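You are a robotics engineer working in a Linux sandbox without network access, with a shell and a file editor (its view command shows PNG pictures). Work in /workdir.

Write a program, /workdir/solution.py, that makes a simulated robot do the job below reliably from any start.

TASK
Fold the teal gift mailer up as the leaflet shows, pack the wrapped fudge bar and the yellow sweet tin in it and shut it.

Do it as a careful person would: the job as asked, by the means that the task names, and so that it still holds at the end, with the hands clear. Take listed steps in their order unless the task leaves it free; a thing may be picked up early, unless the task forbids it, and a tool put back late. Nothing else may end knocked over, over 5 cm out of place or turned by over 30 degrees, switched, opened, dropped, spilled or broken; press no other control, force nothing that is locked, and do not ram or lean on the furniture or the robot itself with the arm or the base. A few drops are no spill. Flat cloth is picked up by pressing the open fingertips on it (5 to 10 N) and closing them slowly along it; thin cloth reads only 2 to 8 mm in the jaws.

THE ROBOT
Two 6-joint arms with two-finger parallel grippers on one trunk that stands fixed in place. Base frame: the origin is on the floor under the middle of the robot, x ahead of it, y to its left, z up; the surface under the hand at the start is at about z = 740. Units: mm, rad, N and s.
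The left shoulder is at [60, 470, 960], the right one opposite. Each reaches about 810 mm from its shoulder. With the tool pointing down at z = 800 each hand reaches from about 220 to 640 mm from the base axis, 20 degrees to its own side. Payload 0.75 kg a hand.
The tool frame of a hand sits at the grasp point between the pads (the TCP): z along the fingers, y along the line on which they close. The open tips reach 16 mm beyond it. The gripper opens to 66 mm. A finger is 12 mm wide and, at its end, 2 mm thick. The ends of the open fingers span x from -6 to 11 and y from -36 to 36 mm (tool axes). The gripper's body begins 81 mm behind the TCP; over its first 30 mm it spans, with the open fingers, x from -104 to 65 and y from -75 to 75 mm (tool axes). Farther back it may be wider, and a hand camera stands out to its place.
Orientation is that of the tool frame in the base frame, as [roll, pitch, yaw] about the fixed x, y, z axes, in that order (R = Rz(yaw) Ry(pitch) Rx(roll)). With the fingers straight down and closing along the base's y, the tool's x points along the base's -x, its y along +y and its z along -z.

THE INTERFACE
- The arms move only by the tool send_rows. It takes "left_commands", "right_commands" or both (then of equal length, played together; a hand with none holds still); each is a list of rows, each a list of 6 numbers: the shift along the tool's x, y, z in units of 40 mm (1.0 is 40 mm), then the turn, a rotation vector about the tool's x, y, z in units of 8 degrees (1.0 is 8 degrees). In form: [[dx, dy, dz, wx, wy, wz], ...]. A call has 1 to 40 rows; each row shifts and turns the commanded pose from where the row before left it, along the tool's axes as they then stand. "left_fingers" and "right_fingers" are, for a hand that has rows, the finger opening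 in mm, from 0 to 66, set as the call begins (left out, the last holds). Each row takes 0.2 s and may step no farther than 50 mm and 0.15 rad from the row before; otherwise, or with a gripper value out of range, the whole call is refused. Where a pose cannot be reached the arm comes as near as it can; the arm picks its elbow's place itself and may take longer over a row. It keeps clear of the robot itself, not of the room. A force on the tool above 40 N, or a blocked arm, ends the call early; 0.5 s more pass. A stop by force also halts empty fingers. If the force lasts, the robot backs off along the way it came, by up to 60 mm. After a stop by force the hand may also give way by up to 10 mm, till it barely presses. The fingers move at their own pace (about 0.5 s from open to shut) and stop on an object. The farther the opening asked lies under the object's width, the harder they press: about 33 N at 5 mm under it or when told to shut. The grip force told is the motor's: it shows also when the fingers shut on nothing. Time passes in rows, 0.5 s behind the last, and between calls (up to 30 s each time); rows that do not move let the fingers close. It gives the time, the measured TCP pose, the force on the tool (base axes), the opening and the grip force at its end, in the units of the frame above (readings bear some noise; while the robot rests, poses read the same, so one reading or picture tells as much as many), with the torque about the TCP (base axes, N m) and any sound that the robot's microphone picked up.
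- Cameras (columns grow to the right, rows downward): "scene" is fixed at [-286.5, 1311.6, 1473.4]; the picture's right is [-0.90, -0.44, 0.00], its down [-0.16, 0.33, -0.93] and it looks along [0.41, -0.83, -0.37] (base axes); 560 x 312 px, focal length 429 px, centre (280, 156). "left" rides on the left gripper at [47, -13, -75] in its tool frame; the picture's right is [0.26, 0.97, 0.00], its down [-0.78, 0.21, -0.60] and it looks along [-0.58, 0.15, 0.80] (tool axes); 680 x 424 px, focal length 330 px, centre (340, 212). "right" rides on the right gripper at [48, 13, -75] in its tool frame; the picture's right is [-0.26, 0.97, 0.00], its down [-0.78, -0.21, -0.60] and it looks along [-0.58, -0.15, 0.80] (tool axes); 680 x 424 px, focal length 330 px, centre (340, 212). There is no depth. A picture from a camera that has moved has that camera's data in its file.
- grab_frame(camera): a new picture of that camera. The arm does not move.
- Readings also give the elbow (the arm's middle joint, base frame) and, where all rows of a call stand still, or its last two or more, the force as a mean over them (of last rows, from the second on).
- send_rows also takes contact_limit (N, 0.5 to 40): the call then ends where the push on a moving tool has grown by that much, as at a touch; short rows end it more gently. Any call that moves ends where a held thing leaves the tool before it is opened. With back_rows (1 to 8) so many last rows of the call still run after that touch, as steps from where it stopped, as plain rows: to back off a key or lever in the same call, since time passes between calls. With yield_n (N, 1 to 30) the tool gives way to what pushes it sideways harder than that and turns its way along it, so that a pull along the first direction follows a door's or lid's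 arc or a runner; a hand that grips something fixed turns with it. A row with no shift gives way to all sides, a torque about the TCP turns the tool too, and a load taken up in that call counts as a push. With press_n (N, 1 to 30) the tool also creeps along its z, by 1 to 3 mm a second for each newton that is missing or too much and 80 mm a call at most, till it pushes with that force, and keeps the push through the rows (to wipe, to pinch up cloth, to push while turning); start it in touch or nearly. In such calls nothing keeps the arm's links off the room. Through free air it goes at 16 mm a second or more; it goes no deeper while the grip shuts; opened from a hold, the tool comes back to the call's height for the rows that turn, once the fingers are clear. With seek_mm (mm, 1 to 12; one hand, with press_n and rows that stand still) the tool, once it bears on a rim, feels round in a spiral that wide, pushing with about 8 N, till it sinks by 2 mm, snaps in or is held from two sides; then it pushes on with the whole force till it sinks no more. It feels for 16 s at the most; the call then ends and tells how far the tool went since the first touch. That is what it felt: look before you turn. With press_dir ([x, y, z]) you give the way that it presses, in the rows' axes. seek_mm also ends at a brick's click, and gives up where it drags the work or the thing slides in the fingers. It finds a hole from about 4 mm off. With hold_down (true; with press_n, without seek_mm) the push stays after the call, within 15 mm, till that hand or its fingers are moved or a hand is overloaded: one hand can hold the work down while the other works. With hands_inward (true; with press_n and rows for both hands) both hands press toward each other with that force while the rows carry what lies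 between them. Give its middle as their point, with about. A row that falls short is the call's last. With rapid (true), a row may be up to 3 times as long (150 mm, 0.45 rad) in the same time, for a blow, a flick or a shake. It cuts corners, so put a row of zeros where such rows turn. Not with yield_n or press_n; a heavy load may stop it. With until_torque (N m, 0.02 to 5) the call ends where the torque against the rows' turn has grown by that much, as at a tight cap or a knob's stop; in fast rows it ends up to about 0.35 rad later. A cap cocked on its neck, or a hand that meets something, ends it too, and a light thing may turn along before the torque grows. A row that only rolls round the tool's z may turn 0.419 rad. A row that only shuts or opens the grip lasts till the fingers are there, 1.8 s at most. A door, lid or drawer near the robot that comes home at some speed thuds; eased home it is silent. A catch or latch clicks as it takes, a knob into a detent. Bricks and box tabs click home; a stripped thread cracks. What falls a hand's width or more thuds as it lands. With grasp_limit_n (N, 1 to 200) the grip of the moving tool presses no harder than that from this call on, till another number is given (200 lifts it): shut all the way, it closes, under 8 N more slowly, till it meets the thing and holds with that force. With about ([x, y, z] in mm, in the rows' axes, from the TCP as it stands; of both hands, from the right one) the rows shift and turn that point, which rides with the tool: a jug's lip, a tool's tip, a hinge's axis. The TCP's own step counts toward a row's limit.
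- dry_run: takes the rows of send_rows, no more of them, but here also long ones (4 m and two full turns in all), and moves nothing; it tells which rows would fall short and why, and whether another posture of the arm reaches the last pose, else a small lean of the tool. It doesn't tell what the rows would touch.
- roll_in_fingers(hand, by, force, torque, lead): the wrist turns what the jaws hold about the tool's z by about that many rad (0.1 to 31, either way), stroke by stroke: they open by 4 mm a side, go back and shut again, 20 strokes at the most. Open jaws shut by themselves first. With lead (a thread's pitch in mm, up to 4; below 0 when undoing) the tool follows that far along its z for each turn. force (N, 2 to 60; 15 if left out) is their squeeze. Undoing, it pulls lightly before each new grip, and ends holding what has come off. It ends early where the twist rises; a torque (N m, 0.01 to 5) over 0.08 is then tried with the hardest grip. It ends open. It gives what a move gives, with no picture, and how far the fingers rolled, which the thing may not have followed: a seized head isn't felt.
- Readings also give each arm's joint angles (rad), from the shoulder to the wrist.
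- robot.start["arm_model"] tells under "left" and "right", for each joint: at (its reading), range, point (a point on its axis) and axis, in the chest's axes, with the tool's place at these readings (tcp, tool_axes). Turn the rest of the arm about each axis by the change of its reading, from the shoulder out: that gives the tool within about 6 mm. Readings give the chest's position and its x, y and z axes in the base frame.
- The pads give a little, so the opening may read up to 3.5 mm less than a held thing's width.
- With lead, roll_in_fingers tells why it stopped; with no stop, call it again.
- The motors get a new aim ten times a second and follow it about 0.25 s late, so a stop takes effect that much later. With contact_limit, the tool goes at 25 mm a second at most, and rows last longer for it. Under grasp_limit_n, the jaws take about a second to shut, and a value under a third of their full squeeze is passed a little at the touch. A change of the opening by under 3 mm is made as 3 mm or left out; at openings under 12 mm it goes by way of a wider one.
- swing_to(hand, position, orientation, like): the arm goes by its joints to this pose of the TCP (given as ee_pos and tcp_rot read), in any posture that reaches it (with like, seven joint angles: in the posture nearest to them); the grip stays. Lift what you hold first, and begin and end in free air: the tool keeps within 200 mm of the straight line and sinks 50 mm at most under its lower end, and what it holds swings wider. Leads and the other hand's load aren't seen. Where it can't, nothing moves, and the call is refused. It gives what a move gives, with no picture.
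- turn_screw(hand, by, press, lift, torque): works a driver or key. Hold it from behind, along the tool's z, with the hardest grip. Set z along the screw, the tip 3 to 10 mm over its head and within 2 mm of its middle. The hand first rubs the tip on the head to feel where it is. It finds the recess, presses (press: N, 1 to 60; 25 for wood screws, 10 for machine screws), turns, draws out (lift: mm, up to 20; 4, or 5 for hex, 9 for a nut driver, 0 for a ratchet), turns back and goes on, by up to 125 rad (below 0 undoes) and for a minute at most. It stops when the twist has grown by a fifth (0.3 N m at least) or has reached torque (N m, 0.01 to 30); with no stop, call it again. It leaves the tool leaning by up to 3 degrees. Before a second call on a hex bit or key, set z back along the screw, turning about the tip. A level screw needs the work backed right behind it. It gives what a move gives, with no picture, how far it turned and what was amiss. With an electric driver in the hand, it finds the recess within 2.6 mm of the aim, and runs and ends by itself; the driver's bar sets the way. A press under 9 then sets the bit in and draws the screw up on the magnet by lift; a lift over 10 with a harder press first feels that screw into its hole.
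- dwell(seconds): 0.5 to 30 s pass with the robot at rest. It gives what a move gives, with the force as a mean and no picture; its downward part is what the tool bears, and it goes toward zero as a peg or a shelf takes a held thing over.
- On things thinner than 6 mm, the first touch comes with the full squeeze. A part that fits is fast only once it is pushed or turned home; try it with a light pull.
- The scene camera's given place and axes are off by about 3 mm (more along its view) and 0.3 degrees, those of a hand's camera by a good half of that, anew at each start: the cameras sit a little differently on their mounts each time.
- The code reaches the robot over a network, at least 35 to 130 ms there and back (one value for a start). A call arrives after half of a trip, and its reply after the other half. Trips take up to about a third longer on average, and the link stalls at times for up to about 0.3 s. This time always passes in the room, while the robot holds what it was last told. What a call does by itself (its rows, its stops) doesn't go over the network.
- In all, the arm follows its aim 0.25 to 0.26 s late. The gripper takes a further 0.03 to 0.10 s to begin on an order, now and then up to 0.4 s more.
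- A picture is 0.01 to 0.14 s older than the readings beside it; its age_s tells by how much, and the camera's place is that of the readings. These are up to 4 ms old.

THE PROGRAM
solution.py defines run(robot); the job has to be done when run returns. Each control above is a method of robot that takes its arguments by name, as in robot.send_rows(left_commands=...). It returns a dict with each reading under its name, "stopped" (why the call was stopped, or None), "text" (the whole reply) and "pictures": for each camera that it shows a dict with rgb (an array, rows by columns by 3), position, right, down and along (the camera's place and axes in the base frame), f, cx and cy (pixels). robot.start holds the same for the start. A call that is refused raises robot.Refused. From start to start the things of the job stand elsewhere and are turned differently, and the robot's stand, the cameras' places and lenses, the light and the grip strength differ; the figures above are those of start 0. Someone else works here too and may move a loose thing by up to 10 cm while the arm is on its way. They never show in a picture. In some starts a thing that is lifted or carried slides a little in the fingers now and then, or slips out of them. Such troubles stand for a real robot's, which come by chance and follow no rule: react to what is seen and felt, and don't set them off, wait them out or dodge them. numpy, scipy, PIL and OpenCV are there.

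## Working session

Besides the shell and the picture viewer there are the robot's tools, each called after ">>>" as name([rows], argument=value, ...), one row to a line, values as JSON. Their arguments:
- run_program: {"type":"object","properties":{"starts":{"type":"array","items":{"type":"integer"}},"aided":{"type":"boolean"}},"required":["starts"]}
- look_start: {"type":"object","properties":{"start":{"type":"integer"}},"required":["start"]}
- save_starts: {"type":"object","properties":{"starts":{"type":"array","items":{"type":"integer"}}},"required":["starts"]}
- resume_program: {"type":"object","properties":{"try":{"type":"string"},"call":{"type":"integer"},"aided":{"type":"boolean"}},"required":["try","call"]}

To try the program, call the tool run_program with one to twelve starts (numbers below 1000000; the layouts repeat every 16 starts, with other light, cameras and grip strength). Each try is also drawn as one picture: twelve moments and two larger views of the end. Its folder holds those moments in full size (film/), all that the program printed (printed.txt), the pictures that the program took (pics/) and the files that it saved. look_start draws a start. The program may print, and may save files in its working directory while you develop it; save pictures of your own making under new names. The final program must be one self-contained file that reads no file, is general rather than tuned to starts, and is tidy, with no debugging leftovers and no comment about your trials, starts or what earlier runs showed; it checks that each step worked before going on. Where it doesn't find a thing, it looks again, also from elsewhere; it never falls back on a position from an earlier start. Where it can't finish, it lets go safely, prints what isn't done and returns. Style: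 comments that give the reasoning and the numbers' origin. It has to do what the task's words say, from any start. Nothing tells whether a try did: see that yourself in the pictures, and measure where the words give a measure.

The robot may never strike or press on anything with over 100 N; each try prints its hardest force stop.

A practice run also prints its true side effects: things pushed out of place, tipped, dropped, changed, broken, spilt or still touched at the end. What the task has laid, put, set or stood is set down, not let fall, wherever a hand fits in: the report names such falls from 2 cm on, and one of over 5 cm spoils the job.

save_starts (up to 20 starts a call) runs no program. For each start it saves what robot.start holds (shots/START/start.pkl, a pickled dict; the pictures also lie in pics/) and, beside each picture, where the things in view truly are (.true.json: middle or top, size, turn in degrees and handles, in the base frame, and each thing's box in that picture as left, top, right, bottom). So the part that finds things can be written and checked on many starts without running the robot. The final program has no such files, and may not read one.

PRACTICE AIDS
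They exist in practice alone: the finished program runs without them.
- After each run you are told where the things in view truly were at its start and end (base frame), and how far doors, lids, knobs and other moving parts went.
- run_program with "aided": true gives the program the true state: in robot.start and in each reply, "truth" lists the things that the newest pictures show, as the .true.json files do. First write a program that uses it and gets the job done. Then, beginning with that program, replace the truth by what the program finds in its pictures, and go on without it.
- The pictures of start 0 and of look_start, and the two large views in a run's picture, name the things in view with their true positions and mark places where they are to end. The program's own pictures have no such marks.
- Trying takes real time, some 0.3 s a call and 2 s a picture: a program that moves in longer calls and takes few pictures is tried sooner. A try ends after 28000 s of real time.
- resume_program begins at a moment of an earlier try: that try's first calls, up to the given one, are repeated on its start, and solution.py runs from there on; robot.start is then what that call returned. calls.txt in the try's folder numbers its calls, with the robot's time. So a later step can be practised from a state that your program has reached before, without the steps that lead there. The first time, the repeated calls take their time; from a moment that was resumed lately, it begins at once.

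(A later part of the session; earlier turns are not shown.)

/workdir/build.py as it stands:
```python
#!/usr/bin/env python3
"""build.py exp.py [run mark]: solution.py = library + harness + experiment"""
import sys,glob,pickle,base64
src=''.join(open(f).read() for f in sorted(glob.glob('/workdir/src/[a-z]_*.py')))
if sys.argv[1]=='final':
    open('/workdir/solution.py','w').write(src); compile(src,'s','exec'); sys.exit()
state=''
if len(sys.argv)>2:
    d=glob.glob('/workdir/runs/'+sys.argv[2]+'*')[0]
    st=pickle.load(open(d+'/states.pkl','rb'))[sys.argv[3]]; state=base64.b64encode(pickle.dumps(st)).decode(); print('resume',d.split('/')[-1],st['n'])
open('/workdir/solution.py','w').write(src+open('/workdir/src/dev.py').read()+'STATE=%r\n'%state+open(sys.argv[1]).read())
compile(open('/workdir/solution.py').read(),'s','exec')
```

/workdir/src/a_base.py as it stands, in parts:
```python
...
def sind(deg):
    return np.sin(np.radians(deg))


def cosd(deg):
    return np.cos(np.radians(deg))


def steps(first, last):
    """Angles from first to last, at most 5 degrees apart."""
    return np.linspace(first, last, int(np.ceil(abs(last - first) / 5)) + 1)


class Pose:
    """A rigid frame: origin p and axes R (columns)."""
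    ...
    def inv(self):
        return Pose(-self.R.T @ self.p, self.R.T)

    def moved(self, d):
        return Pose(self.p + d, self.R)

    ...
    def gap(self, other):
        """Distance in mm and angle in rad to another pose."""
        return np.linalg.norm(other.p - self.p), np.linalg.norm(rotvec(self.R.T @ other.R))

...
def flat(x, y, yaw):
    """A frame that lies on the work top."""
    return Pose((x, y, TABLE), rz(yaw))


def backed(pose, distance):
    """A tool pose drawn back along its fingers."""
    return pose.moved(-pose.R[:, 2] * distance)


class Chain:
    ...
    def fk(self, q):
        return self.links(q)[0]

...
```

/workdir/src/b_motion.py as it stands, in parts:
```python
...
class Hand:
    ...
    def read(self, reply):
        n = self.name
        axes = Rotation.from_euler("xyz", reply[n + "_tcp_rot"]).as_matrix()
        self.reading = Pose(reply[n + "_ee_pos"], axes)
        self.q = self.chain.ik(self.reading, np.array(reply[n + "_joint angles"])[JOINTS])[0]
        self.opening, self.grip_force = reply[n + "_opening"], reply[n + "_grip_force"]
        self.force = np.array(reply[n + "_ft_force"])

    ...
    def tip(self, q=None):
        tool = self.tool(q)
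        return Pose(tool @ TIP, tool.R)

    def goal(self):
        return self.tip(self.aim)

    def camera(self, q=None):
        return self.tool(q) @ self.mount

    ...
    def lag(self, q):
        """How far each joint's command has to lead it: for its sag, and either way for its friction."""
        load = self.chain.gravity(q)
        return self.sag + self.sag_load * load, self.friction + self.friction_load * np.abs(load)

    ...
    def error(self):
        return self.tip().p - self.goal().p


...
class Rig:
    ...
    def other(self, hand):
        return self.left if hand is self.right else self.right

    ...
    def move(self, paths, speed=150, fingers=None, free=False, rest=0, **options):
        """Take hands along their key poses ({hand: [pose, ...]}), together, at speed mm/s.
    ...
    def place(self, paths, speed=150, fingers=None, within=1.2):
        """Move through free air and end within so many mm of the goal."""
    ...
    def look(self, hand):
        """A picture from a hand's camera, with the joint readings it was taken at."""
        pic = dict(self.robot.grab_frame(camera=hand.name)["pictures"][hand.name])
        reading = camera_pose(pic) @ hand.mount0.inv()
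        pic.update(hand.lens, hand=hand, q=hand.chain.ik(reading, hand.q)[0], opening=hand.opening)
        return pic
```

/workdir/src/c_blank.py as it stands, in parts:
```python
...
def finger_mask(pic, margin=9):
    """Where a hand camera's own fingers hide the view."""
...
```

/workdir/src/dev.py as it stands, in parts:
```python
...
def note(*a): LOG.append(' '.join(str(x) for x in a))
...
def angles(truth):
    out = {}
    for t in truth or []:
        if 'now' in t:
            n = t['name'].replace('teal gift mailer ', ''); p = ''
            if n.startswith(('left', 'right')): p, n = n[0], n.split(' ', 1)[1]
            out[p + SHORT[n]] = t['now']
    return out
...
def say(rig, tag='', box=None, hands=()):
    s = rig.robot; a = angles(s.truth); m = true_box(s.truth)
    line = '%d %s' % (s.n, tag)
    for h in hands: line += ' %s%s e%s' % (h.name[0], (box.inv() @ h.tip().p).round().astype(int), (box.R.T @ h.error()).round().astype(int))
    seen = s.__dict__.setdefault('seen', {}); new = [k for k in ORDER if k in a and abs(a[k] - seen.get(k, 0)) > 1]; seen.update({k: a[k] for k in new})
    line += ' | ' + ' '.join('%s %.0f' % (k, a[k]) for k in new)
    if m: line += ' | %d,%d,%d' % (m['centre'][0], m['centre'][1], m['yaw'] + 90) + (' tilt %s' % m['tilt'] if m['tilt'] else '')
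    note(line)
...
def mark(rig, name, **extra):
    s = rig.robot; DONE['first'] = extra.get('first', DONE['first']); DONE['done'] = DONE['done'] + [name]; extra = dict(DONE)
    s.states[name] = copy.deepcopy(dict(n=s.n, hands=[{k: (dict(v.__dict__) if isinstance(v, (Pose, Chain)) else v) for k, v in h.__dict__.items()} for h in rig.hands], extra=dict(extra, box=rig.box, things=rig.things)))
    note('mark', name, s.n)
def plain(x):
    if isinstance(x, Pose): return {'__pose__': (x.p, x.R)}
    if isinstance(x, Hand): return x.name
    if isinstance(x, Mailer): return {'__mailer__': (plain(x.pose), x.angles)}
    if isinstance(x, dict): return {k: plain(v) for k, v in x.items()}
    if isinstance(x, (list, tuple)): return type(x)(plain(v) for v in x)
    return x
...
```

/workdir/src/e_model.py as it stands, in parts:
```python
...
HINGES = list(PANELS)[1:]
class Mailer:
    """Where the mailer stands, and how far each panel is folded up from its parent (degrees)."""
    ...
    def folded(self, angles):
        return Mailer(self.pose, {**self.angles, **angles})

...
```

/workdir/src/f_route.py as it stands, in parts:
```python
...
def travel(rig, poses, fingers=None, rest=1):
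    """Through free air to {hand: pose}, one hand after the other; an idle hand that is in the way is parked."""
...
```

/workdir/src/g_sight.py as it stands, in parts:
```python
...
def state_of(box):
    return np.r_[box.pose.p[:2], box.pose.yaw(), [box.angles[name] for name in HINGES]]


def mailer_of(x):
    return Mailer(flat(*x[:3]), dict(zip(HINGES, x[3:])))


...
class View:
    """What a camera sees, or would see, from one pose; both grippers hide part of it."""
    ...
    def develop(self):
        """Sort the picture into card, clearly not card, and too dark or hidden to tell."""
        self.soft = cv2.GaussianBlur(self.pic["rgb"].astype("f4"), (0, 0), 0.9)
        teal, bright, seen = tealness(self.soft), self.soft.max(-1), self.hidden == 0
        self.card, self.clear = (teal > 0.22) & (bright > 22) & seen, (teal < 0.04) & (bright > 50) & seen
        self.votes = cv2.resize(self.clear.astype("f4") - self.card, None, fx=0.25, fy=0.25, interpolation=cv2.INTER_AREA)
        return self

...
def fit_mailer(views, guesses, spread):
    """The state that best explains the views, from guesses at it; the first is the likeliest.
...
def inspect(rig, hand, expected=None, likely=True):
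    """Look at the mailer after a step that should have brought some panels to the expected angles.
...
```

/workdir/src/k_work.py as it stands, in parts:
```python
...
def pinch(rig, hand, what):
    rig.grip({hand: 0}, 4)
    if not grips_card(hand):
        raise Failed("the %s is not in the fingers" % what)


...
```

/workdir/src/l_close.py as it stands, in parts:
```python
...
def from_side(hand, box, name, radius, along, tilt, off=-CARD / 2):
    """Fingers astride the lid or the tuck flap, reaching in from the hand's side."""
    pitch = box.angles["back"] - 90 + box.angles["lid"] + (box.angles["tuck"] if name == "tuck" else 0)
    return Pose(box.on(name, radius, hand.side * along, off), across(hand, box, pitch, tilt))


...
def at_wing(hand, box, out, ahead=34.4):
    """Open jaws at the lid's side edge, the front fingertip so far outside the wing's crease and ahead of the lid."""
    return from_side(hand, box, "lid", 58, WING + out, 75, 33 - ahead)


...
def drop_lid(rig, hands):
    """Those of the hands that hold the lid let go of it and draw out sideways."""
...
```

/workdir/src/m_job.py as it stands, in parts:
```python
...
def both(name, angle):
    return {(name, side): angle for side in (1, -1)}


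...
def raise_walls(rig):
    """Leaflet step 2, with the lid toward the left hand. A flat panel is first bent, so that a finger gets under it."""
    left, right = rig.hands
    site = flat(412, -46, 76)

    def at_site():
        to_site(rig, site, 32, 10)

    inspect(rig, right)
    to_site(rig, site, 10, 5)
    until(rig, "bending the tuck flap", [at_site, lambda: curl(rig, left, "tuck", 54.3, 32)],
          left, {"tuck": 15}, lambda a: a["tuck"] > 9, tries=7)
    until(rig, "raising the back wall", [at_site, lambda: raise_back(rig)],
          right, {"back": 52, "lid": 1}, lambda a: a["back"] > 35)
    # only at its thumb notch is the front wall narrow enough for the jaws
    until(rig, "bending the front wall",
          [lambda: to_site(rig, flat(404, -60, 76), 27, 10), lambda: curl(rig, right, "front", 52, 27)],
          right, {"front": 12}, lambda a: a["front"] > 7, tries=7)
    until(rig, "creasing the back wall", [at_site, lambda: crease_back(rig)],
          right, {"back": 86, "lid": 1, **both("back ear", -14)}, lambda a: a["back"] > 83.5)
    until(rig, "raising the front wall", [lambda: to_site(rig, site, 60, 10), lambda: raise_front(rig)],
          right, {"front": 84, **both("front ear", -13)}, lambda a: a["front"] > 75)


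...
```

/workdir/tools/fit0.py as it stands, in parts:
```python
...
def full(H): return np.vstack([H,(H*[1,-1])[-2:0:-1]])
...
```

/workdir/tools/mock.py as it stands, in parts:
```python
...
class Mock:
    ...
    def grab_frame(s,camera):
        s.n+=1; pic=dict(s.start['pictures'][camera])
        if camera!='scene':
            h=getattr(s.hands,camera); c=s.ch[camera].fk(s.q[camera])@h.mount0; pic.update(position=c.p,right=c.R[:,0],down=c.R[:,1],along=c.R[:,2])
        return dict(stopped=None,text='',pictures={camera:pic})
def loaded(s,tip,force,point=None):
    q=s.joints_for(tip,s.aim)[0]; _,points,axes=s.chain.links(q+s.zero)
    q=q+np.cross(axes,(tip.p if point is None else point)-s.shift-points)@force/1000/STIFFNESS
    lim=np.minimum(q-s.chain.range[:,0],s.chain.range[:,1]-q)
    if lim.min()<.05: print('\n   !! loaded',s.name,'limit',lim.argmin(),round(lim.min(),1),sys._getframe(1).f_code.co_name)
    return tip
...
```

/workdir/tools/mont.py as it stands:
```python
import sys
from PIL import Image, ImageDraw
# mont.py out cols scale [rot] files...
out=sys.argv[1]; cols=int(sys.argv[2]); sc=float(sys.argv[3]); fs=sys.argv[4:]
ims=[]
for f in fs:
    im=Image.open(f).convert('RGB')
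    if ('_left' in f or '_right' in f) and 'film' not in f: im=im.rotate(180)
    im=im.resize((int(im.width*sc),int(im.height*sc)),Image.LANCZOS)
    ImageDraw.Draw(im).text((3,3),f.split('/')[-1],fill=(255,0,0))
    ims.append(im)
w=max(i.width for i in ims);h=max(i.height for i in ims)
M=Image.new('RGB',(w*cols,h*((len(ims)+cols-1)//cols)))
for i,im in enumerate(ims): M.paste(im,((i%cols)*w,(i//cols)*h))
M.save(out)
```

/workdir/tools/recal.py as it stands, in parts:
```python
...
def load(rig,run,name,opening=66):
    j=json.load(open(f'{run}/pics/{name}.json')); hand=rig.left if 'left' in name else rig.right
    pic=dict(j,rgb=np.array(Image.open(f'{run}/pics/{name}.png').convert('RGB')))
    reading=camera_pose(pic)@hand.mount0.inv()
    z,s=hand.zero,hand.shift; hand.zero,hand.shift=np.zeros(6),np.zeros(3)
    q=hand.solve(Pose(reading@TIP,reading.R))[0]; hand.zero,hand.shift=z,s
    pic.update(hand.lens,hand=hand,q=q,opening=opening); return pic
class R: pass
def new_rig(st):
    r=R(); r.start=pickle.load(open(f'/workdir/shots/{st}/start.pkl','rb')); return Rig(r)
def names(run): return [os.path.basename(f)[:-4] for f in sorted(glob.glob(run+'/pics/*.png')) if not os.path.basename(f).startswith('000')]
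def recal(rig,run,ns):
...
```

```bash
cd /workdir && cat > /tmp/a.py <<'E'
exec(open('/workdir/tools/recal.py').read())
run='runs/064_start102'; rig=new_rig(102); ns=names(run)
import io,contextlib
with contextlib.redirect_stdout(io.StringIO()): recal(rig,run,ns[15:])
pickle.dump([(h.zero,h.shift,h.mount.p,h.mount.R) for h in rig.hands],open('/tmp/cal102.pkl','wb'))
ang={'front':89,'back':90,'lid':2,'tuck':74,**both('outer',90),**both('top',88),**both('inner',92),**both('front ear',89),**both('back ear',89),('wing',1):0,('wing',-1):0}
box=Mailer(flat(375,88,-4),ang)
def view(n):
    pic=load(rig,run,n); h=pic['hand']; o=rig.other(h)
    return View(pic,h.camera(pic['q']),finger_mask(pic),(np.zeros((0,3)),np.zeros(0))).develop()
for group,exp in ((['563_right'],{'lid':-27,'tuck':15}),(['569_left'],{'lid':2,'tuck':15}),(['578_left'],{'tuck':74}),(['589_right'],{('wing',1):172}),(['589_right','591_right'],{('wing',1):172}),(['602_left'],{('wing',1):103,('wing',-1):20,'lid':-5}),(['605_right'],{}),(['612_left'],{'lid':2}),(['620_right','622_right'],{('wing',1):172}),(['631_left'],{('wing',1):103,'lid':-5}),(['650_right','652_right'],{('wing',1):172,'lid':2}),(['683_right','685_right'],{}),(['713_right'],{}),(['725_left'],{('wing',1):103,'lid':-5})):
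    x0=state_of(box.folded(exp)); spread=np.r_[15,15,8,np.full(16,3.)]
    for k in ('lid','tuck',('wing',1),('wing',-1)): spread[3+HINGES.index(k)]=15
    w,x,d=fit_mailer([view(n) for n in group],[x0],spread); box=mailer_of(x)
    print(group,round(w,3),x[:3],{k:round(box.angles[k]) for k in ('back','lid','tuck',('wing',1),('wing',-1))})
E
python3 /tmp/a.py
```

```text
['563_right'] 0.0 [372.   92.5  -6.1] {'back': 92, 'lid': -29, 'tuck': 12, ('wing', 1): 1, ('wing', -1): -15}
['569_left'] 0.001 [371.6  91.6  -6.6] {'back': 92, 'lid': 1, 'tuck': 13, ('wing', 1): 0, ('wing', -1): -19}
['578_left'] 0.0 [371.3  89.8  -6.2] {'back': 91, 'lid': 2, 'tuck': 73, ('wing', 1): -1, ('wing', -1): -11}
['589_right'] 0.0 [372.4  90.6  -5.4] {'back': 89, 'lid': 7, 'tuck': 71, ('wing', 1): 173, ('wing', -1): -12}
['589_right', '591_right'] 0.0 [372.3  90.4  -5.4] {'back': 89, 'lid': 6, 'tuck': 71, ('wing', 1): 173, ('wing', -1): -5}
['602_left'] 0.0 [377.3  86.4  -4.4] {'back': 91, 'lid': -3, 'tuck': 68, ('wing', 1): 105, ('wing', -1): 18}
['605_right'] 0.004 [373.9  89.3  -4.6] {'back': 91, 'lid': -6, 'tuck': 73, ('wing', 1): 106, ('wing', -1): 20}
['612_left'] 0.0 [377.9  88.3  -4.9] {'back': 89, 'lid': 4, 'tuck': 72, ('wing', 1): 114, ('wing', -1): 20}
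['620_right', '622_right'] 0.0 [379.4  89.2  -4.9] {'back': 90, 'lid': 4, 'tuck': 71, ('wing', 1): 172, ('wing', -1): 21}
['631_left'] 0.0 [387.2  89.5  -2.9] {'back': 92, 'lid': -4, 'tuck': 69, ('wing', 1): 105, ('wing', -1): 14}
['650_right', '652_right'] 0.0 [385.4  91.7  -2.8] {'back': 91, 'lid': 2, 'tuck': 72, ('wing', 1): 173, ('wing', -1): 18}
['683_right', '685_right'] 0.002 [386.3  89.3   0.2] {'back': 92, 'lid': 3, 'tuck': 73, ('wing', 1): 165, ('wing', -1): 15}
['713_right'] 0.001 [389.6  87.7   0.6] {'back': 92, 'lid': 1, 'tuck': 75, ('wing', 1): 168, ('wing', -1): 4}
['725_left'] 0.0 [394.9  85.9   1.6] {'back': 93, 'lid': -7, 'tuck': 72, ('wing', 1): 105, ('wing', -1): 11}
```

```bash
cd /workdir && cat > /tmp/a.py <<'E'
exec(open('/workdir/tools/recal.py').read())
exec(open('/workdir/src/dev.py').read())
run='runs/064_start102'; rig=new_rig(102)
for h,(z,s,p,R_) in zip(rig.hands,pickle.load(open('/tmp/cal102.pkl','rb'))): h.zero,h.shift,h.mount=z,s,Pose(p,R_)
rig.right.gauge=Pose((-2.5,1.1,0),np.eye(3))
ang={'front':89,'back':89,'lid':6,'tuck':71,**both('outer',90),**both('top',88),**both('inner',92),**both('front ear',89),**both('back ear',89),('wing',1):173,('wing',-1):-5}
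rig.box=Mailer(flat(372.3,90.4,-5.4),ang)
rig.robot.n=541; rig.robot.states={}
mark(rig,'w',first=6)
pickle.dump(plain(rig.robot.states),open(run+'/states.pkl','wb'))
E
python3 /tmp/a.py
cat > exp/w.py <<'E'
def experiment(rig, first=0):
    for h in rig.hands:
        h.read(rig.robot.start); h.aim = h.q.copy(); h.way = np.zeros(6); h.command = h.chain.fk(h.q + h.lag(h.q)[0])
    hand, box = rig.right, rig.box
    rig.left.holds = rig.left.goal()
    say(rig, 'at', box.pose, rig.hands); note('want', box.pose.inv() @ at_wing(hand, box, 36, -22).p, hand.q, hand.force, np.degrees(hand.tip().gap(at_wing(hand, box, 36, -22))[1]))
    rig.look(hand); rig.robot.grab_frame(camera='scene'); say(rig, 'at', box.pose, rig.hands)
    def pose(angle):
        way = box.pose.R @ (-cosd(angle), -hand.side * sind(angle), 0)
        force = np.interp(angle, (-15, 5, 105, 125), (0, 9, 9, 4))
        return hand.loaded(at_wing(hand, box, 39 * cosd(angle), 39 * sind(angle) + 3), way * force)
    for a in range(-15, 125, 10):
        rig.move({hand: [pose(b) for b in steps(a, a + 10)]}, 50)
        note('   nominal', a + 10, (box.pose.inv() @ at_wing(hand, box, 39 * cosd(a+10), 39 * sind(a+10) + 3).p).round(), 'cmd', (box.pose.inv() @ hand.goal().p).round(), 'F', (box.pose.R.T @ hand.force).round(), 'left', (box.pose.inv() @ rig.left.tip().p).round())
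        if a in (5, 25, 45, 65, 115): rig.look(hand)
    rig.move({hand: at_wing(hand, box, -25)}, 30, {hand: 0}, rest=4)
    rig.look(hand)
E
./build.py exp/w.py 064_start102 w
```

```text
resume 064_start102 541
```

>>> resume_program(try="064_start102", call=541, aided=true)

```text
start 102: the program ran to its end; ended at 1207 s after 23 calls; force stops 0; side effects: giftbox lid is still touched; giftbox right dust is still touched; giftbox left dust is still touched; picture: runs/067_start102/film.png
truly, at the start (base frame, mm): teal gift mailer middle [368.0, -170.0, 741.0], turned -88.0 degrees; wrapped fudge bar middle [337.0, 178.0, 749.0], turned -28.0 degrees; teal gift mailer inside top [372.0, -170.0, 743.0], turned -88.0 degrees; yellow sweet tin middle [469.0, 84.0, 749.0], turned 2.0 degrees; teal gift mailer right back ear middle [454.0, -277.0, 741.0], turned to 0.0 degrees (shut 90.0, open 0.0); teal gift mailer right outer wall middle [372.0, -289.0, 741.0], turned to -0.0 degrees (shut 90.0, open 0.0); teal gift mailer right wall top middle [373.0, -323.0, 741.0], turned to 0.0 degrees (shut 90.0, open 0.0); teal gift mailer right inner wall middle [373.0, -356.0, 741.0], turned to 0.0 degrees (shut 90.0, open 0.0); teal gift mailer right lid wing middle [538.0, -265.0, 741.0], turned to 0.0 degrees (shut 90.0, open 0.0); teal gift mailer back wall middle [453.0, -168.0, 741.0], turned to -0.0 degrees (shut 90.0, open 0.0); teal gift mailer right front ear middle [289.0, -281.0, 741.0], turned to -0.0 degrees (shut 90.0, open 0.0); teal gift mailer lid middle [535.0, -166.0, 741.0], turned to -0.0 degrees (shut 90.0, open 0.0); teal gift mailer front wall middle [285.0, -173.0, 741.0], turned to 0.0 degrees (shut 90.0, open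 0.0); leaflet middle [525.0, -539.0, 873.0], turned -96.0 degrees; teal gift mailer tuck flap middle [613.0, -164.0, 741.0], turned to -0.0 degrees (shut 90.0, open 0.0); teal gift mailer left back ear middle [448.0, -60.0, 741.0], turned to 0.0 degrees (shut 90.0, open 0.0)
truly, at the end (base frame, mm): teal gift mailer middle [381.0, 86.0, 741.0], turned -93.0 degrees; wrapped fudge bar middle [362.0, 101.0, 752.0], turned -93.0 degrees; teal gift mailer inside top [385.0, 86.0, 743.0], turned -93.0 degrees; yellow sweet tin middle [405.0, 64.0, 752.0], turned -93.0 degrees; teal gift mailer left lid wing middle [429.0, 138.0, 854.0], turned to 172.0 degrees (shut 90.0, open 0.0); teal gift mailer right lid wing middle [424.0, 29.0, 854.0], turned to 172.0 degrees (shut 90.0, open 0.0); teal gift mailer lid middle [429.0, 83.0, 854.0], turned to 2.9 degrees (shut 90.0, open 0.0); teal gift mailer left wall top middle [385.0, 171.0, 803.0], turned to 88.7 degrees (shut 90.0, open 0.0); teal gift mailer tuck flap middle [400.0, 85.0, 912.0], turned to 73.6 degrees (shut 90.0, open 0.0); teal gift mailer right wall top middle [376.0, 1.0, 802.0], turned to 90.5 degrees (shut 90.0, open 0.0); teal gift mailer left inner wall middle [385.0, 167.0, 773.0], turned to 90.6 degrees (shut 90.0, open 0.0); teal gift mailer left outer wall middle [385.0, 174.0, 772.0], turned to 89.5 degrees (shut 90.0, open 0.0); teal gift mailer right back ear middle [406.0, -1.0, 770.0], turned to 89.5 degrees (shut 90.0, open 0.0); teal gift mailer right inner wall middle [377.0, 4.0, 772.0], turned to 88.9 degrees (shut 90.0, open 0.0); teal gift mailer right outer wall middle [376.0, -3.0, 772.0], turned to 89.5 degrees (shut 90.0, open 0.0); teal gift mailer back wall middle [433.0,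 83.0, 772.0], turned to 91.0 degrees (shut 90.0, open 0.0)
truly, parts that move: teal gift mailer right back ear turns from 90 (shut) to 0 (open) degrees: 0 at the start, -34.6 to 156.9 on the way, 89.5 at the end; teal gift mailer right outer wall turns from 90 (shut) to 0 (open) degrees: -0 at the start, -0 to 90.4 on the way, 89.5 at the end; teal gift mailer right wall top turns from 90 (shut) to 0 (open) degrees: 0 at the start, -0.1 to 98.5 on the way, 90.5 at the end; teal gift mailer right inner wall turns from 90 (shut) to 0 (open) degrees: 0 at the start, -0.1 to 108.5 on the way, 88.9 at the end; teal gift mailer right lid wing turns from 90 (shut) to 0 (open) degrees: 0 at the start, -7.7 to 172 on the way, 172 at the end; teal gift mailer back wall turns from 90 (shut) to 0 (open) degrees: -0 at the start, -0 to 150.6 on the way, 91 at the end; teal gift mailer right front ear turns from 90 (shut) to 0 (open) degrees: -0 at the start, -37.9 to 163.1 on the way, 89.5 at the end; teal gift mailer lid turns from 90 (shut) to 0 (open) degrees: -0 at the start, -55.4 to 11.3 on the way, 2.9 at the end
tries 0 trouble 0
```

```bash
cd /workdir; cat runs/067_start102/log.txt | cut -c1-200; ls runs/067_start102/pics
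```

```text
541 at l[ 52  48 120] e[0 0 0] r[ 104 -113  124] e[0 0 0] | BW 91 LID 2 TF 74 lO 90 lT 89 lI 91 lFE 90 lBE 90 lW 172 rT 90 rBE 90 rW -6 | 376,87,-5
want [ 105.7 -112.7  124.8] [0.6 0.8 1.7 1.8 0.9 0.6] [ 3.2  0.9 -4.6] 0.35537672054578223
543 at l[ 52  48 120] e[0 0 0] r[ 104 -113  124] e[0 0 0] | rO 90 rI 89 | 376,87,-5
544 experiment:12 r[  80 -113  130] e[10 -3 10] | rW 15 | 376,87,-5
   nominal -5 [  84. -116.  123.] cmd [  69. -109.  120.] F [ 8.  4. -6.] left [ 52.  48. 120.]
545 experiment:12 r[  61 -107  129] e[16 -5 11] | rW 33 | 374,88,-7
   nominal 5 [  77. -116.  122.] cmd [  45. -102.  117.] F [10.  5. -6.] left [ 51.  48. 120.]
546 experiment:12 r[  52 -104  128] e[15 -5 10] | rW 46 | 373,88,-7
   nominal 15 [  71. -114.  122.] cmd [ 37. -99. 118.] F [ 9.  4. -6.] left [ 51.  48. 120.]
548 experiment:12 r[  44 -100  128] e[14 -4  9] | rW 56 | 373,88,-7
   nominal 25 [  64. -112.  121.] cmd [ 30. -96. 118.] F [ 8.  4. -5.] left [ 51.  48. 120.]
549 experiment:12 r[ 36 -96 127] e[11 -3  8] | rW 66 | 373,88,-7
   nominal 35 [  59. -109.  121.] cmd [ 25. -92. 119.] F [ 8.  3. -6.] left [ 51.  48. 120.]
551 experiment:12 r[ 31 -90 128] e[10 -2  8] | rW 74 | 373,88,-7
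   nominal 45 [  53. -104.  120.] cmd [ 21. -88. 120.] F [ 6.  4. -5.] left [ 51.  48. 120.]
552 experiment:12 r[ 29 -87 129] e[ 9 -4  8] | rW 78 | 373,88,-7
   nominal 55 [ 49. -99. 120.] cmd [ 19. -83. 121.] F [-1. -7.  0.] left [ 51.  48. 120.]
554 experiment:12 r[ 27 -81 130] e[ 8 -3  8] | rW 85 | 373,88,-7
   nominal 65 [ 46. -93. 120.] cmd [ 20. -78. 122.] F [-4. -7.  4.] left [ 51.  48. 120.]
555 experiment:12 r[ 28 -76 130] e[ 6 -3  7] | rW 92 | 373,88,-7
   nominal 75 [ 43. -87. 119.] cmd [ 22. -73. 123.] F [-4. -8.  5.] left [ 51.  48. 120.]
557 experiment:12 r[ 30 -70 130] e[ 4 -2  7] | rW 98 | 374,88,-7
   nominal 85 [ 42. -80. 119.] cmd [ 26. -68. 124.] F [-4. -8.  3.] left [ 51.  48. 120.]
558 experiment:12 r[ 34 -65 132] e[ 3 -1  7] | rW 106 | 376,88,-6
   nominal 95 [ 42. -73. 119.] cmd [ 31. -64. 125.] F [-5. -8.  3.] left [ 52.  49. 120.]
559 experiment:12 r[ 41 -60 133] e[2 0 7] | rW 114 | 377,87,-5
   nominal 105 [ 43. -67. 119.] cmd [ 39. -60. 126.] F [-6. -8.  3.] left [ 53.  49. 120.]
560 experiment:12 r[ 46 -57 133] e[-1  1  8] | rW 121 | 378,87,-4
   nominal 115 [ 46. -60. 120.] cmd [ 47. -57. 124.] F [-7. -7.  4.] left [ 53.  49. 120.]
561 experiment:12 r[ 50 -51 132] e[-3  3  9] | rW 129 | 378,87,-4
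   nominal 125 [ 49. -54. 120.] cmd [ 53. -54. 123.] F [-7. -8.  4.] left [ 53.  50. 120.]
563 experiment:15 o5.6 r[ 54 -52 132] e[ 4  0 12] | rW 172 | 381,86,-3
597_right.json
597_right.png
598_scene.json
598_scene.png
602_right.json
602_right.png
605_right.json
605_right.png
608_right.json
608_right.png
611_right.json
611_right.png
617_right.json
617_right.png
619_right.json
619_right.png
```

```bash
cd /workdir && cat > exp/w.py <<'E'
def experiment(rig, first=0):
    for h in rig.hands:
        h.read(rig.robot.start); h.aim = h.q.copy(); h.way = np.zeros(6); h.command = h.chain.fk(h.q + h.lag(h.q)[0])
    hand, box = rig.right, rig.box
    rig.left.holds = rig.left.goal()
    def pose(angle):
        way = box.pose.R @ (-cosd(angle), -hand.side * sind(angle), 0)
        force = np.interp(angle, (-15, 5, 105, 125), (0, 9, 9, 4))
        return hand.loaded(at_wing(hand, box, 39 * cosd(angle), 39 * sind(angle) + 3), way * force)
    rig.move({hand: [pose(a) for a in steps(-15, 125)]}, 50)
    note(len(hand.sent))
    rig.look(hand); say(rig, 'at', box.pose, rig.hands)
    rig.move({hand: at_wing(hand, box, -25)}, 30, {hand: 0}, rest=4)
    rig.look(hand); say(rig, 'at', box.pose, rig.hands)
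E
./build.py exp/w.py 064_start102 w; sed -n 536,546p runs/064_start102/calls.txt;  python3 tools/mont.py v/w.png 2 1 runs/067_start102/pics/{597,602,605,608}_right.png
```

```text
resume 064_start102 541
536 1185.2 s send_rows
537 1185.3 s grab_frame
538 1189.2 s send_rows
539 1190.6 s send_rows
540 1191.4 s send_rows
541 1192.2 s send_rows
542 1195.9 s send_rows
543 1197.5 s send_rows
544 1198.9 s send_rows
545 1200.6 s send_rows
546 1204.7 s send_rows
```

>>> resume_program(try="064_start102", call=541, aided=true)

```text
start 102: the program ran to its end; ended at 1198 s after 4 calls; force stops 0; side effects: giftbox lid is still touched; giftbox right dust is still touched; giftbox left dust is still touched; picture: runs/068_start102/film.png
truly, at the start (base frame, mm): teal gift mailer middle [368.0, -170.0, 741.0], turned -88.0 degrees; wrapped fudge bar middle [337.0, 178.0, 749.0], turned -28.0 degrees; teal gift mailer inside top [372.0, -170.0, 743.0], turned -88.0 degrees; yellow sweet tin middle [469.0, 84.0, 749.0], turned 2.0 degrees; teal gift mailer right back ear middle [454.0, -277.0, 741.0], turned to 0.0 degrees (shut 90.0, open 0.0); teal gift mailer right outer wall middle [372.0, -289.0, 741.0], turned to -0.0 degrees (shut 90.0, open 0.0); teal gift mailer right wall top middle [373.0, -323.0, 741.0], turned to 0.0 degrees (shut 90.0, open 0.0); teal gift mailer right inner wall middle [373.0, -356.0, 741.0], turned to 0.0 degrees (shut 90.0, open 0.0); teal gift mailer right lid wing middle [538.0, -265.0, 741.0], turned to 0.0 degrees (shut 90.0, open 0.0); teal gift mailer back wall middle [453.0, -168.0, 741.0], turned to -0.0 degrees (shut 90.0, open 0.0); teal gift mailer right front ear middle [289.0, -281.0, 741.0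], turned to -0.0 degrees (shut 90.0, open 0.0); teal gift mailer lid middle [535.0, -166.0, 741.0], turned to -0.0 degrees (shut 90.0, open 0.0); teal gift mailer front wall middle [285.0, -173.0, 741.0], turned to 0.0 degrees (shut 90.0, open 0.0); leaflet middle [525.0, -539.0, 873.0], turned -96.0 degrees; teal gift mailer tuck flap middle [613.0, -164.0, 741.0], turned to -0.0 degrees (shut 90.0, open 0.0); teal gift mailer left back ear middle [448.0, -60.0, 741.0], turned to 0.0 degrees (shut 90.0, open 0.0)
truly, at the end (base frame, mm): teal gift mailer middle [381.0, 86.0, 741.0], turned -93.0 degrees; wrapped fudge bar middle [361.0, 102.0, 752.0], turned -93.0 degrees; teal gift mailer inside top [385.0, 86.0, 743.0], turned -93.0 degrees; yellow sweet tin middle [405.0, 65.0, 752.0], turned -92.0 degrees; teal gift mailer left lid wing middle [429.0, 139.0, 854.0], turned to 172.0 degrees (shut 90.0, open 0.0); teal gift mailer right lid wing middle [424.0, 29.0, 854.0], turned to 172.0 degrees (shut 90.0, open 0.0); teal gift mailer lid middle [430.0, 84.0, 854.0], turned to 2.9 degrees (shut 90.0, open 0.0); teal gift mailer left wall top middle [385.0, 171.0, 803.0], turned to 88.7 degrees (shut 90.0, open 0.0); teal gift mailer right wall top middle [377.0, 1.0, 803.0], turned to 90.5 degrees (shut 90.0, open 0.0); teal gift mailer tuck flap middle [400.0, 85.0, 912.0], turned to 73.6 degrees (shut 90.0, open 0.0); teal gift mailer left back ear middle [414.0, 170.0, 770.0], turned to 89.5 degrees (shut 90.0, open 0.0); teal gift mailer left inner wall middle [385.0, 167.0, 773.0], turned to 90.6 degrees (shut 90.0, open 0.0); teal gift mailer left outer wall middle [385.0, 175.0, 772.0], turned to 89.5 degrees (shut 90.0, open 0.0); teal gift mailer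 right back ear middle [407.0, 0.0, 770.0], turned to 89.5 degrees (shut 90.0, open 0.0); teal gift mailer right inner wall middle [378.0, 5.0, 772.0], turned to 88.9 degrees (shut 90.0, open 0.0); teal gift mailer right outer wall middle [377.0, -2.0, 772.0], turned to 89.5 degrees (shut 90.0, open 0.0)
truly, parts that move: teal gift mailer right back ear turns from 90 (shut) to 0 (open) degrees: 0 at the start, 0 to 89.5 on the way, 89.5 at the end; teal gift mailer right outer wall turns from 90 (shut) to 0 (open) degrees: -0 at the start, -0 to 89.5 on the way, 89.5 at the end; teal gift mailer right wall top turns from 90 (shut) to 0 (open) degrees: 0 at the start, 0 to 90.5 on the way, 90.5 at the end; teal gift mailer right inner wall turns from 90 (shut) to 0 (open) degrees: 0 at the start, 0 to 88.9 on the way, 88.9 at the end; teal gift mailer right lid wing turns from 90 (shut) to 0 (open) degrees: 0 at the start, -6.3 to 172 on the way, 172 at the end; teal gift mailer back wall turns from 90 (shut) to 0 (open) degrees: -0 at the start, -0 to 90.9 on the way, 90.9 at the end; teal gift mailer right front ear turns from 90 (shut) to 0 (open) degrees: -0 at the start, -0 to 89.5 on the way, 89.5 at the end; teal gift mailer lid turns from 90 (shut) to 0 (open) degrees: -0 at the start, -0 to 2.9 on the way, 2.9 at the end
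tries 0 trouble 0
```

View /workdir/v/w.png

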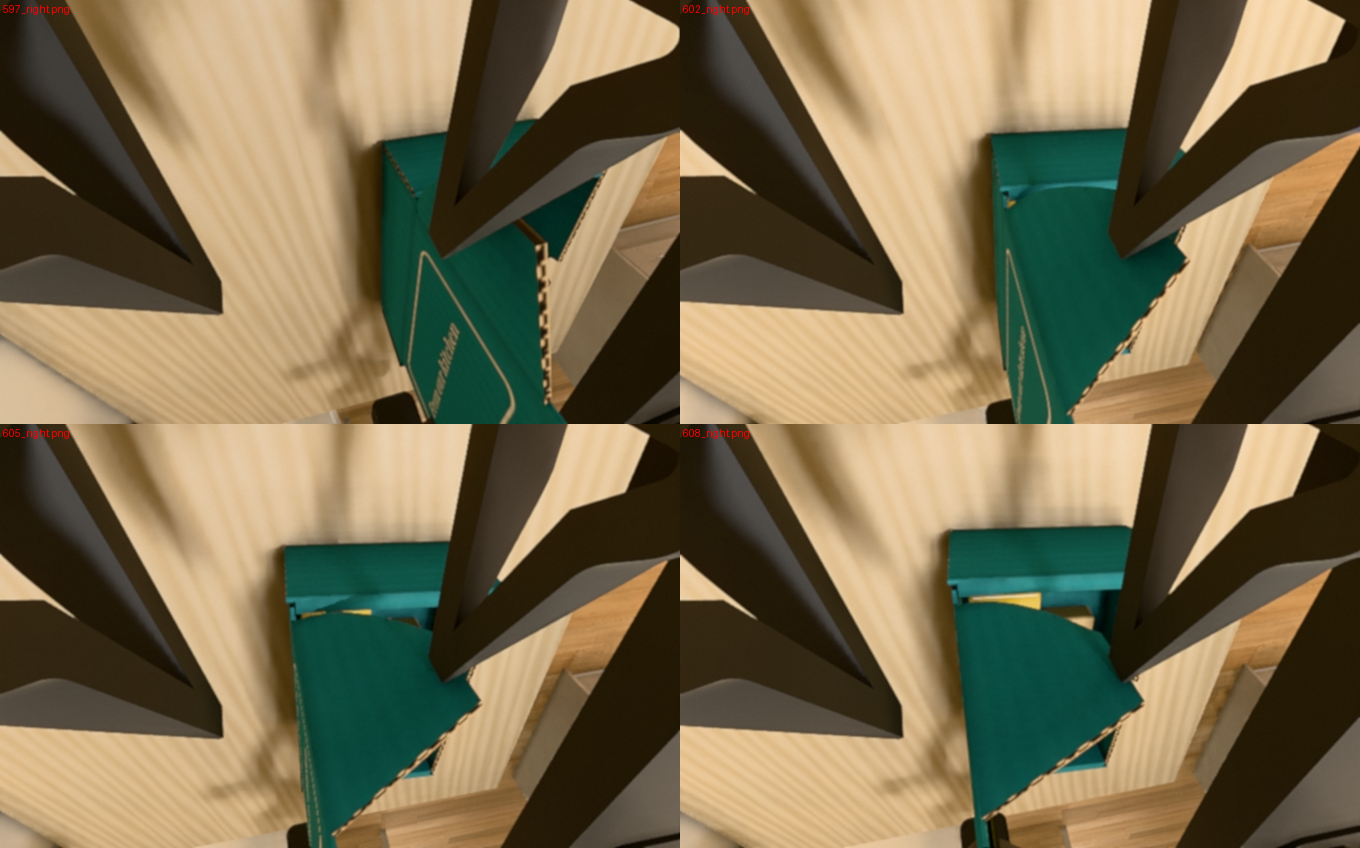

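```bash
cd /workdir && cat runs/068_start102/log.txt; tail -5 runs/068_start102/calls.txt; cat > exp/w2.py <<'E'
def experiment(rig, first=0):
    for h in rig.hands:
        h.read(rig.robot.start); h.aim = h.q.copy(); h.way = np.zeros(6); h.command = h.chain.fk(h.q + h.lag(h.q)[0])
    hand, box = rig.right, rig.box
    note(rig.robot.start['text'])
    rig.look(hand); rig.look(rig.left); rig.robot.grab_frame(camera='scene'); say(rig, 'at', box.pose, rig.hands)
    note(hand.q, hand.force, box.pose.R.T @ hand.tip().R, box.pose.R.T @ at_wing(hand, box, 0).R)
E
./build.py exp/w2.py 064_start102 w
```

```text
542 experiment:9 r[ 52 -52 132] e[-1  2  9] | BW 91 LID 2 TF 74 lO 90 lT 89 lBE 90 lW 172 rO 90 rT 90 rI 89 rFE 90 rW 128 | 379,87,-4
15
543 at l[ 53  50 120] e[2 2 0] r[ 52 -52 132] e[-1  2  9] | lI 91 rBE 90 | 379,87,-4
544 experiment:12 o5.6 r[ 55 -52 132] e[ 5 -1 12] | rW 172 | 381,86,-3
545 at l[ 54  51 120] e[2 2 0] r[ 55 -52 132] e[ 5 -1 12] |  | 381,86,-3
541 1192.2 s send_rows
542 1195.9 s send_rows
543 1195.9 s grab_frame
544 1197.6 s send_rows
545 1197.6 s grab_frame
resume 064_start102 541
```

>>> resume_program(try="064_start102", call=542, aided=true)

```text
start 102: the program ran to its end; ended at 1196 s after 3 calls; force stops 0; side effects: giftbox lid is still touched; giftbox left dust is still touched; picture: runs/069_start102/film.png
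truly, at the start (base frame, mm): teal gift mailer middle [368.0, -170.0, 741.0], turned -88.0 degrees; wrapped fudge bar middle [337.0, 178.0, 749.0], turned -28.0 degrees; teal gift mailer inside top [372.0, -170.0, 743.0], turned -88.0 degrees; yellow sweet tin middle [469.0, 84.0, 749.0], turned 2.0 degrees; teal gift mailer right back ear middle [454.0, -277.0, 741.0], turned to 0.0 degrees (shut 90.0, open 0.0); teal gift mailer right outer wall middle [372.0, -289.0, 741.0], turned to -0.0 degrees (shut 90.0, open 0.0); teal gift mailer right wall top middle [373.0, -323.0, 741.0], turned to 0.0 degrees (shut 90.0, open 0.0); teal gift mailer right inner wall middle [373.0, -356.0, 741.0], turned to 0.0 degrees (shut 90.0, open 0.0); teal gift mailer right lid wing middle [538.0, -265.0, 741.0], turned to 0.0 degrees (shut 90.0, open 0.0); teal gift mailer back wall middle [453.0, -168.0, 741.0], turned to -0.0 degrees (shut 90.0, open 0.0); teal gift mailer right front ear middle [289.0, -281.0, 741.0], turned to -0.0 degrees (shut 90.0, open 0.0); teal gift mailer lid middle [535.0, -166.0, 741.0], turned to -0.0 degrees (shut 90.0, open 0.0); teal gift mailer front wall middle [285.0, -173.0, 741.0], turned to 0.0 degrees (shut 90.0, open 0.0); leaflet middle [525.0, -539.0, 873.0], turned -96.0 degrees; teal gift mailer tuck flap middle [613.0, -164.0, 741.0], turned to -0.0 degrees (shut 90.0, open 0.0); teal gift mailer left back ear middle [448.0, -60.0, 741.0], turned to 0.0 degrees (shut 90.0, open 0.0)
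truly, at the end (base frame, mm): teal gift mailer middle [374.0, 87.0, 741.0], turned -96.0 degrees; wrapped fudge bar middle [357.0, 104.0, 752.0], turned -97.0 degrees; teal gift mailer inside top [378.0, 87.0, 743.0], turned -96.0 degrees; yellow sweet tin middle [397.0, 64.0, 752.0], turned -97.0 degrees; teal gift mailer left lid wing middle [426.0, 137.0, 854.0], turned to 172.0 degrees (shut 90.0, open 0.0); teal gift mailer right lid wing middle [399.0, -10.0, 854.0], turned to 39.5 degrees (shut 90.0, open 0.0); teal gift mailer lid middle [423.0, 82.0, 854.0], turned to 2.4 degrees (shut 90.0, open 0.0); teal gift mailer left wall top middle [384.0, 172.0, 803.0], turned to 88.7 degrees (shut 90.0, open 0.0); teal gift mailer right wall top middle [365.0, 3.0, 802.0], turned to 90.5 degrees (shut 90.0, open 0.0); teal gift mailer tuck flap middle [394.0, 85.0, 912.0], turned to 73.7 degrees (shut 90.0, open 0.0); teal gift mailer left back ear middle [413.0, 169.0, 770.0], turned to 89.5 degrees (shut 90.0, open 0.0); teal gift mailer right back ear middle [394.0, -1.0, 770.0], turned to 89.5 degrees (shut 90.0, open 0.0); teal gift mailer left inner wall middle [383.0, 168.0, 773.0], turned to 90.6 degrees (shut 90.0, open 0.0); teal gift mailer left outer wall middle [384.0, 175.0, 772.0], turned to 89.5 degrees (shut 90.0, open 0.0); teal gift mailer right inner wall middle [365.0, 6.0, 772.0], turned to 88.9 degrees (shut 90.0, open 0.0); teal gift mailer right outer wall middle [365.0, -1.0, 772.0], turned to 89.5 degrees (shut 90.0, open 0.0)
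truly, parts that move: teal gift mailer right back ear turns from 90 (shut) to 0 (open) degrees: 0 at the start, 0 to 89.5 on the way, 89.5 at the end; teal gift mailer right outer wall turns from 90 (shut) to 0 (open) degrees: -0 at the start, -0 to 89.5 on the way, 89.5 at the end; teal gift mailer right wall top turns from 90 (shut) to 0 (open) degrees: 0 at the start, 0 to 90.5 on the way, 90.5 at the end; teal gift mailer right inner wall turns from 90 (shut) to 0 (open) degrees: 0 at the start, 0 to 88.9 on the way, 88.9 at the end; teal gift mailer right lid wing turns from 90 (shut) to 0 (open) degrees: 0 at the start, -6.3 to 39.5 on the way, 39.5 at the end; teal gift mailer back wall turns from 90 (shut) to 0 (open) degrees: -0 at the start, -0 to 91 on the way, 91 at the end; teal gift mailer right front ear turns from 90 (shut) to 0 (open) degrees: -0 at the start, -0 to 89.5 on the way, 89.5 at the end; teal gift mailer lid turns from 90 (shut) to 0 (open) degrees: -0 at the start, -0 to 2.5 on the way, 2.4 at the end
tries 0 trouble 0
```

```bash
cd /workdir; cat runs/069_start102/log.txt; ls runs/069_start102/pics; python3 tools/mont.py v/w.png 2 1 runs/069_start102/pics/*.png
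```

```text
t: 1195.9
left_ee_pos: [420.2, 146.6, 856.4]
left_tcp_rot: [-2.782, -1.273, -2.086]
left_ft_force: [-1.3, 1.1, 2.3]
left_torque: [0.02, -0.01, -0.25]
left_opening: 5.2
left_grip_force: 30.0
left_joint angles: [0.332, 0.681, 0.0, 1.841, 1.559, 1.234, 0.539]
left_elbow: [282.1, 394.0, 1156.0]
right_ee_pos: [397.0, 23.5, 851.3]
right_tcp_rot: [2.653, -1.22, 2.025]
right_ft_force: [-5.0, -5.6, 4.7]
right_torque: [-0.06, -0.02, 0.01]
right_opening: 66.1
right_grip_force: 0.2
right_joint angles: [0.75, 0.75, 0.0, 1.677, 2.032, 0.819, 0.492]
right_elbow: [240.9, -301.0, 1139.0]
right joints allow a turn about the tool's z of: [2.443, -3.491]
chest position: [0.1, 0.0, 960.2]
chest axes: [[1.0, 0.0, 0.0], [0.0, 1.0, 0.0], [0.0, 0.0, 1.0]]
544 at l[ 51  48 120] e[0 0 0] r[ 52 -55 122] e[0 0 0] | LID 2 TF 74 lO 90 lT 89 lI 91 lBE 90 lW 172 rO 90 rT 90 rI 89 rBE 90 rW 40 | 374,87,-6
[0.8 0.8 1.7 2.  0.8 0.5] [-5.  -5.6  4.7] [[-0.1  1.   0. ]
 [ 0.3 -0.   1. ]
 [ 1.   0.1 -0.3]] [[-0.1  1.   0. ]
 [ 0.3  0.   1. ]
 [ 1.   0.1 -0.3]]
599_right.json
599_right.png
600_left.json
600_left.png
601_scene.json
601_scene.png
```

View /workdir/v/w.png

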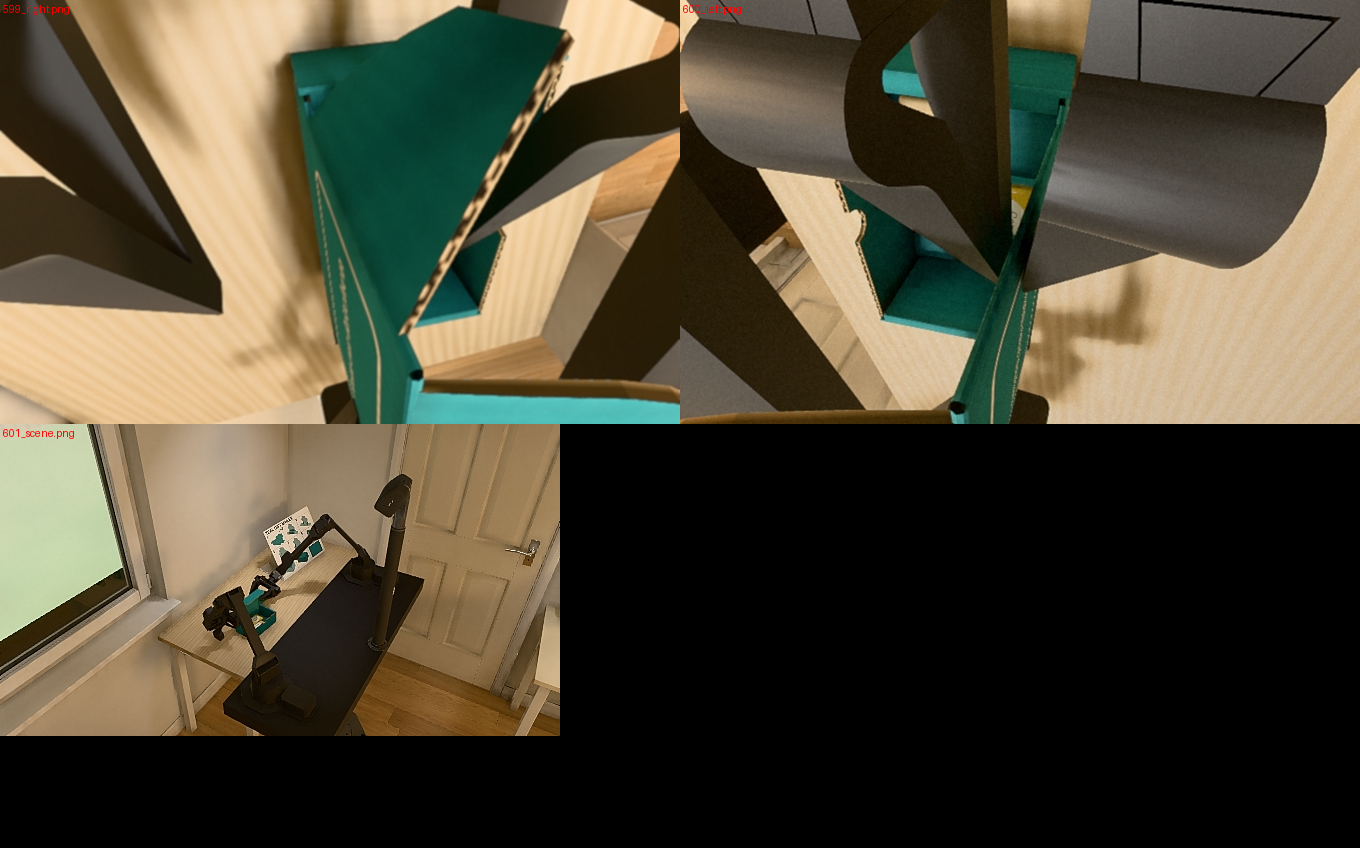

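```bash
cd /workdir && cat > exp/w3.py <<'E'
def fold_wing(rig, hand):
    box = rig.box
    def pose(angle):
        return at_wing(hand, box, 37 * cosd(angle), 37 * sind(angle) + 3)
    travel(rig, {hand: at_wing(hand, box, 68, -22)}, {hand: 66})
    rig.place({hand: at_wing(hand, box, 36, -22)}, 80, within=2)
    keys = (-15, 15, 35, 55, 75, 100, 128)
    for a, b in zip(keys, keys[1:]):
        lag = -hand.error()
        rig.move({hand: [pose(t).moved(lag) for t in steps(a, b)]}, 50)
        note('   nominal', b, (box.pose.inv() @ pose(b).p).round(), 'other', (box.pose.inv() @ rig.other(hand).tip().p).round())
    rig.move({hand: at_wing(hand, box, -25)}, 30, {hand: 0}, rest=4)
    hand.holds = hand.goal()
    drop_lid(rig, [hand])
def experiment(rig, first=0):
    left, right = rig.hands
    fold_wing(rig, left)
    inspect(rig, left, {('wing', 1): 91})
    pose = from_side(left, rig.box, "tuck", 32, 38, 78)
    travel(rig, {left: backed(pose, 95)}, {left: 26})
    rig.place({left: pose}, 100, within=2)
    pinch(rig, left, "tuck flap"); left.holds = left.goal()
    drop_lid(rig, [right])
    inspect(rig, right)
    mark(rig, 'held')
    fold_wing(rig, right)
    left.holds = None
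    rig.move({left: [pose, backed(pose, 95)]}, 80, {left: 26})
    inspect(rig, left, {('wing', -1): 91})
E
./build.py exp/w3.py 065_start102 'folding the tuck flap'
```

```text
resume 065_start102 533
```

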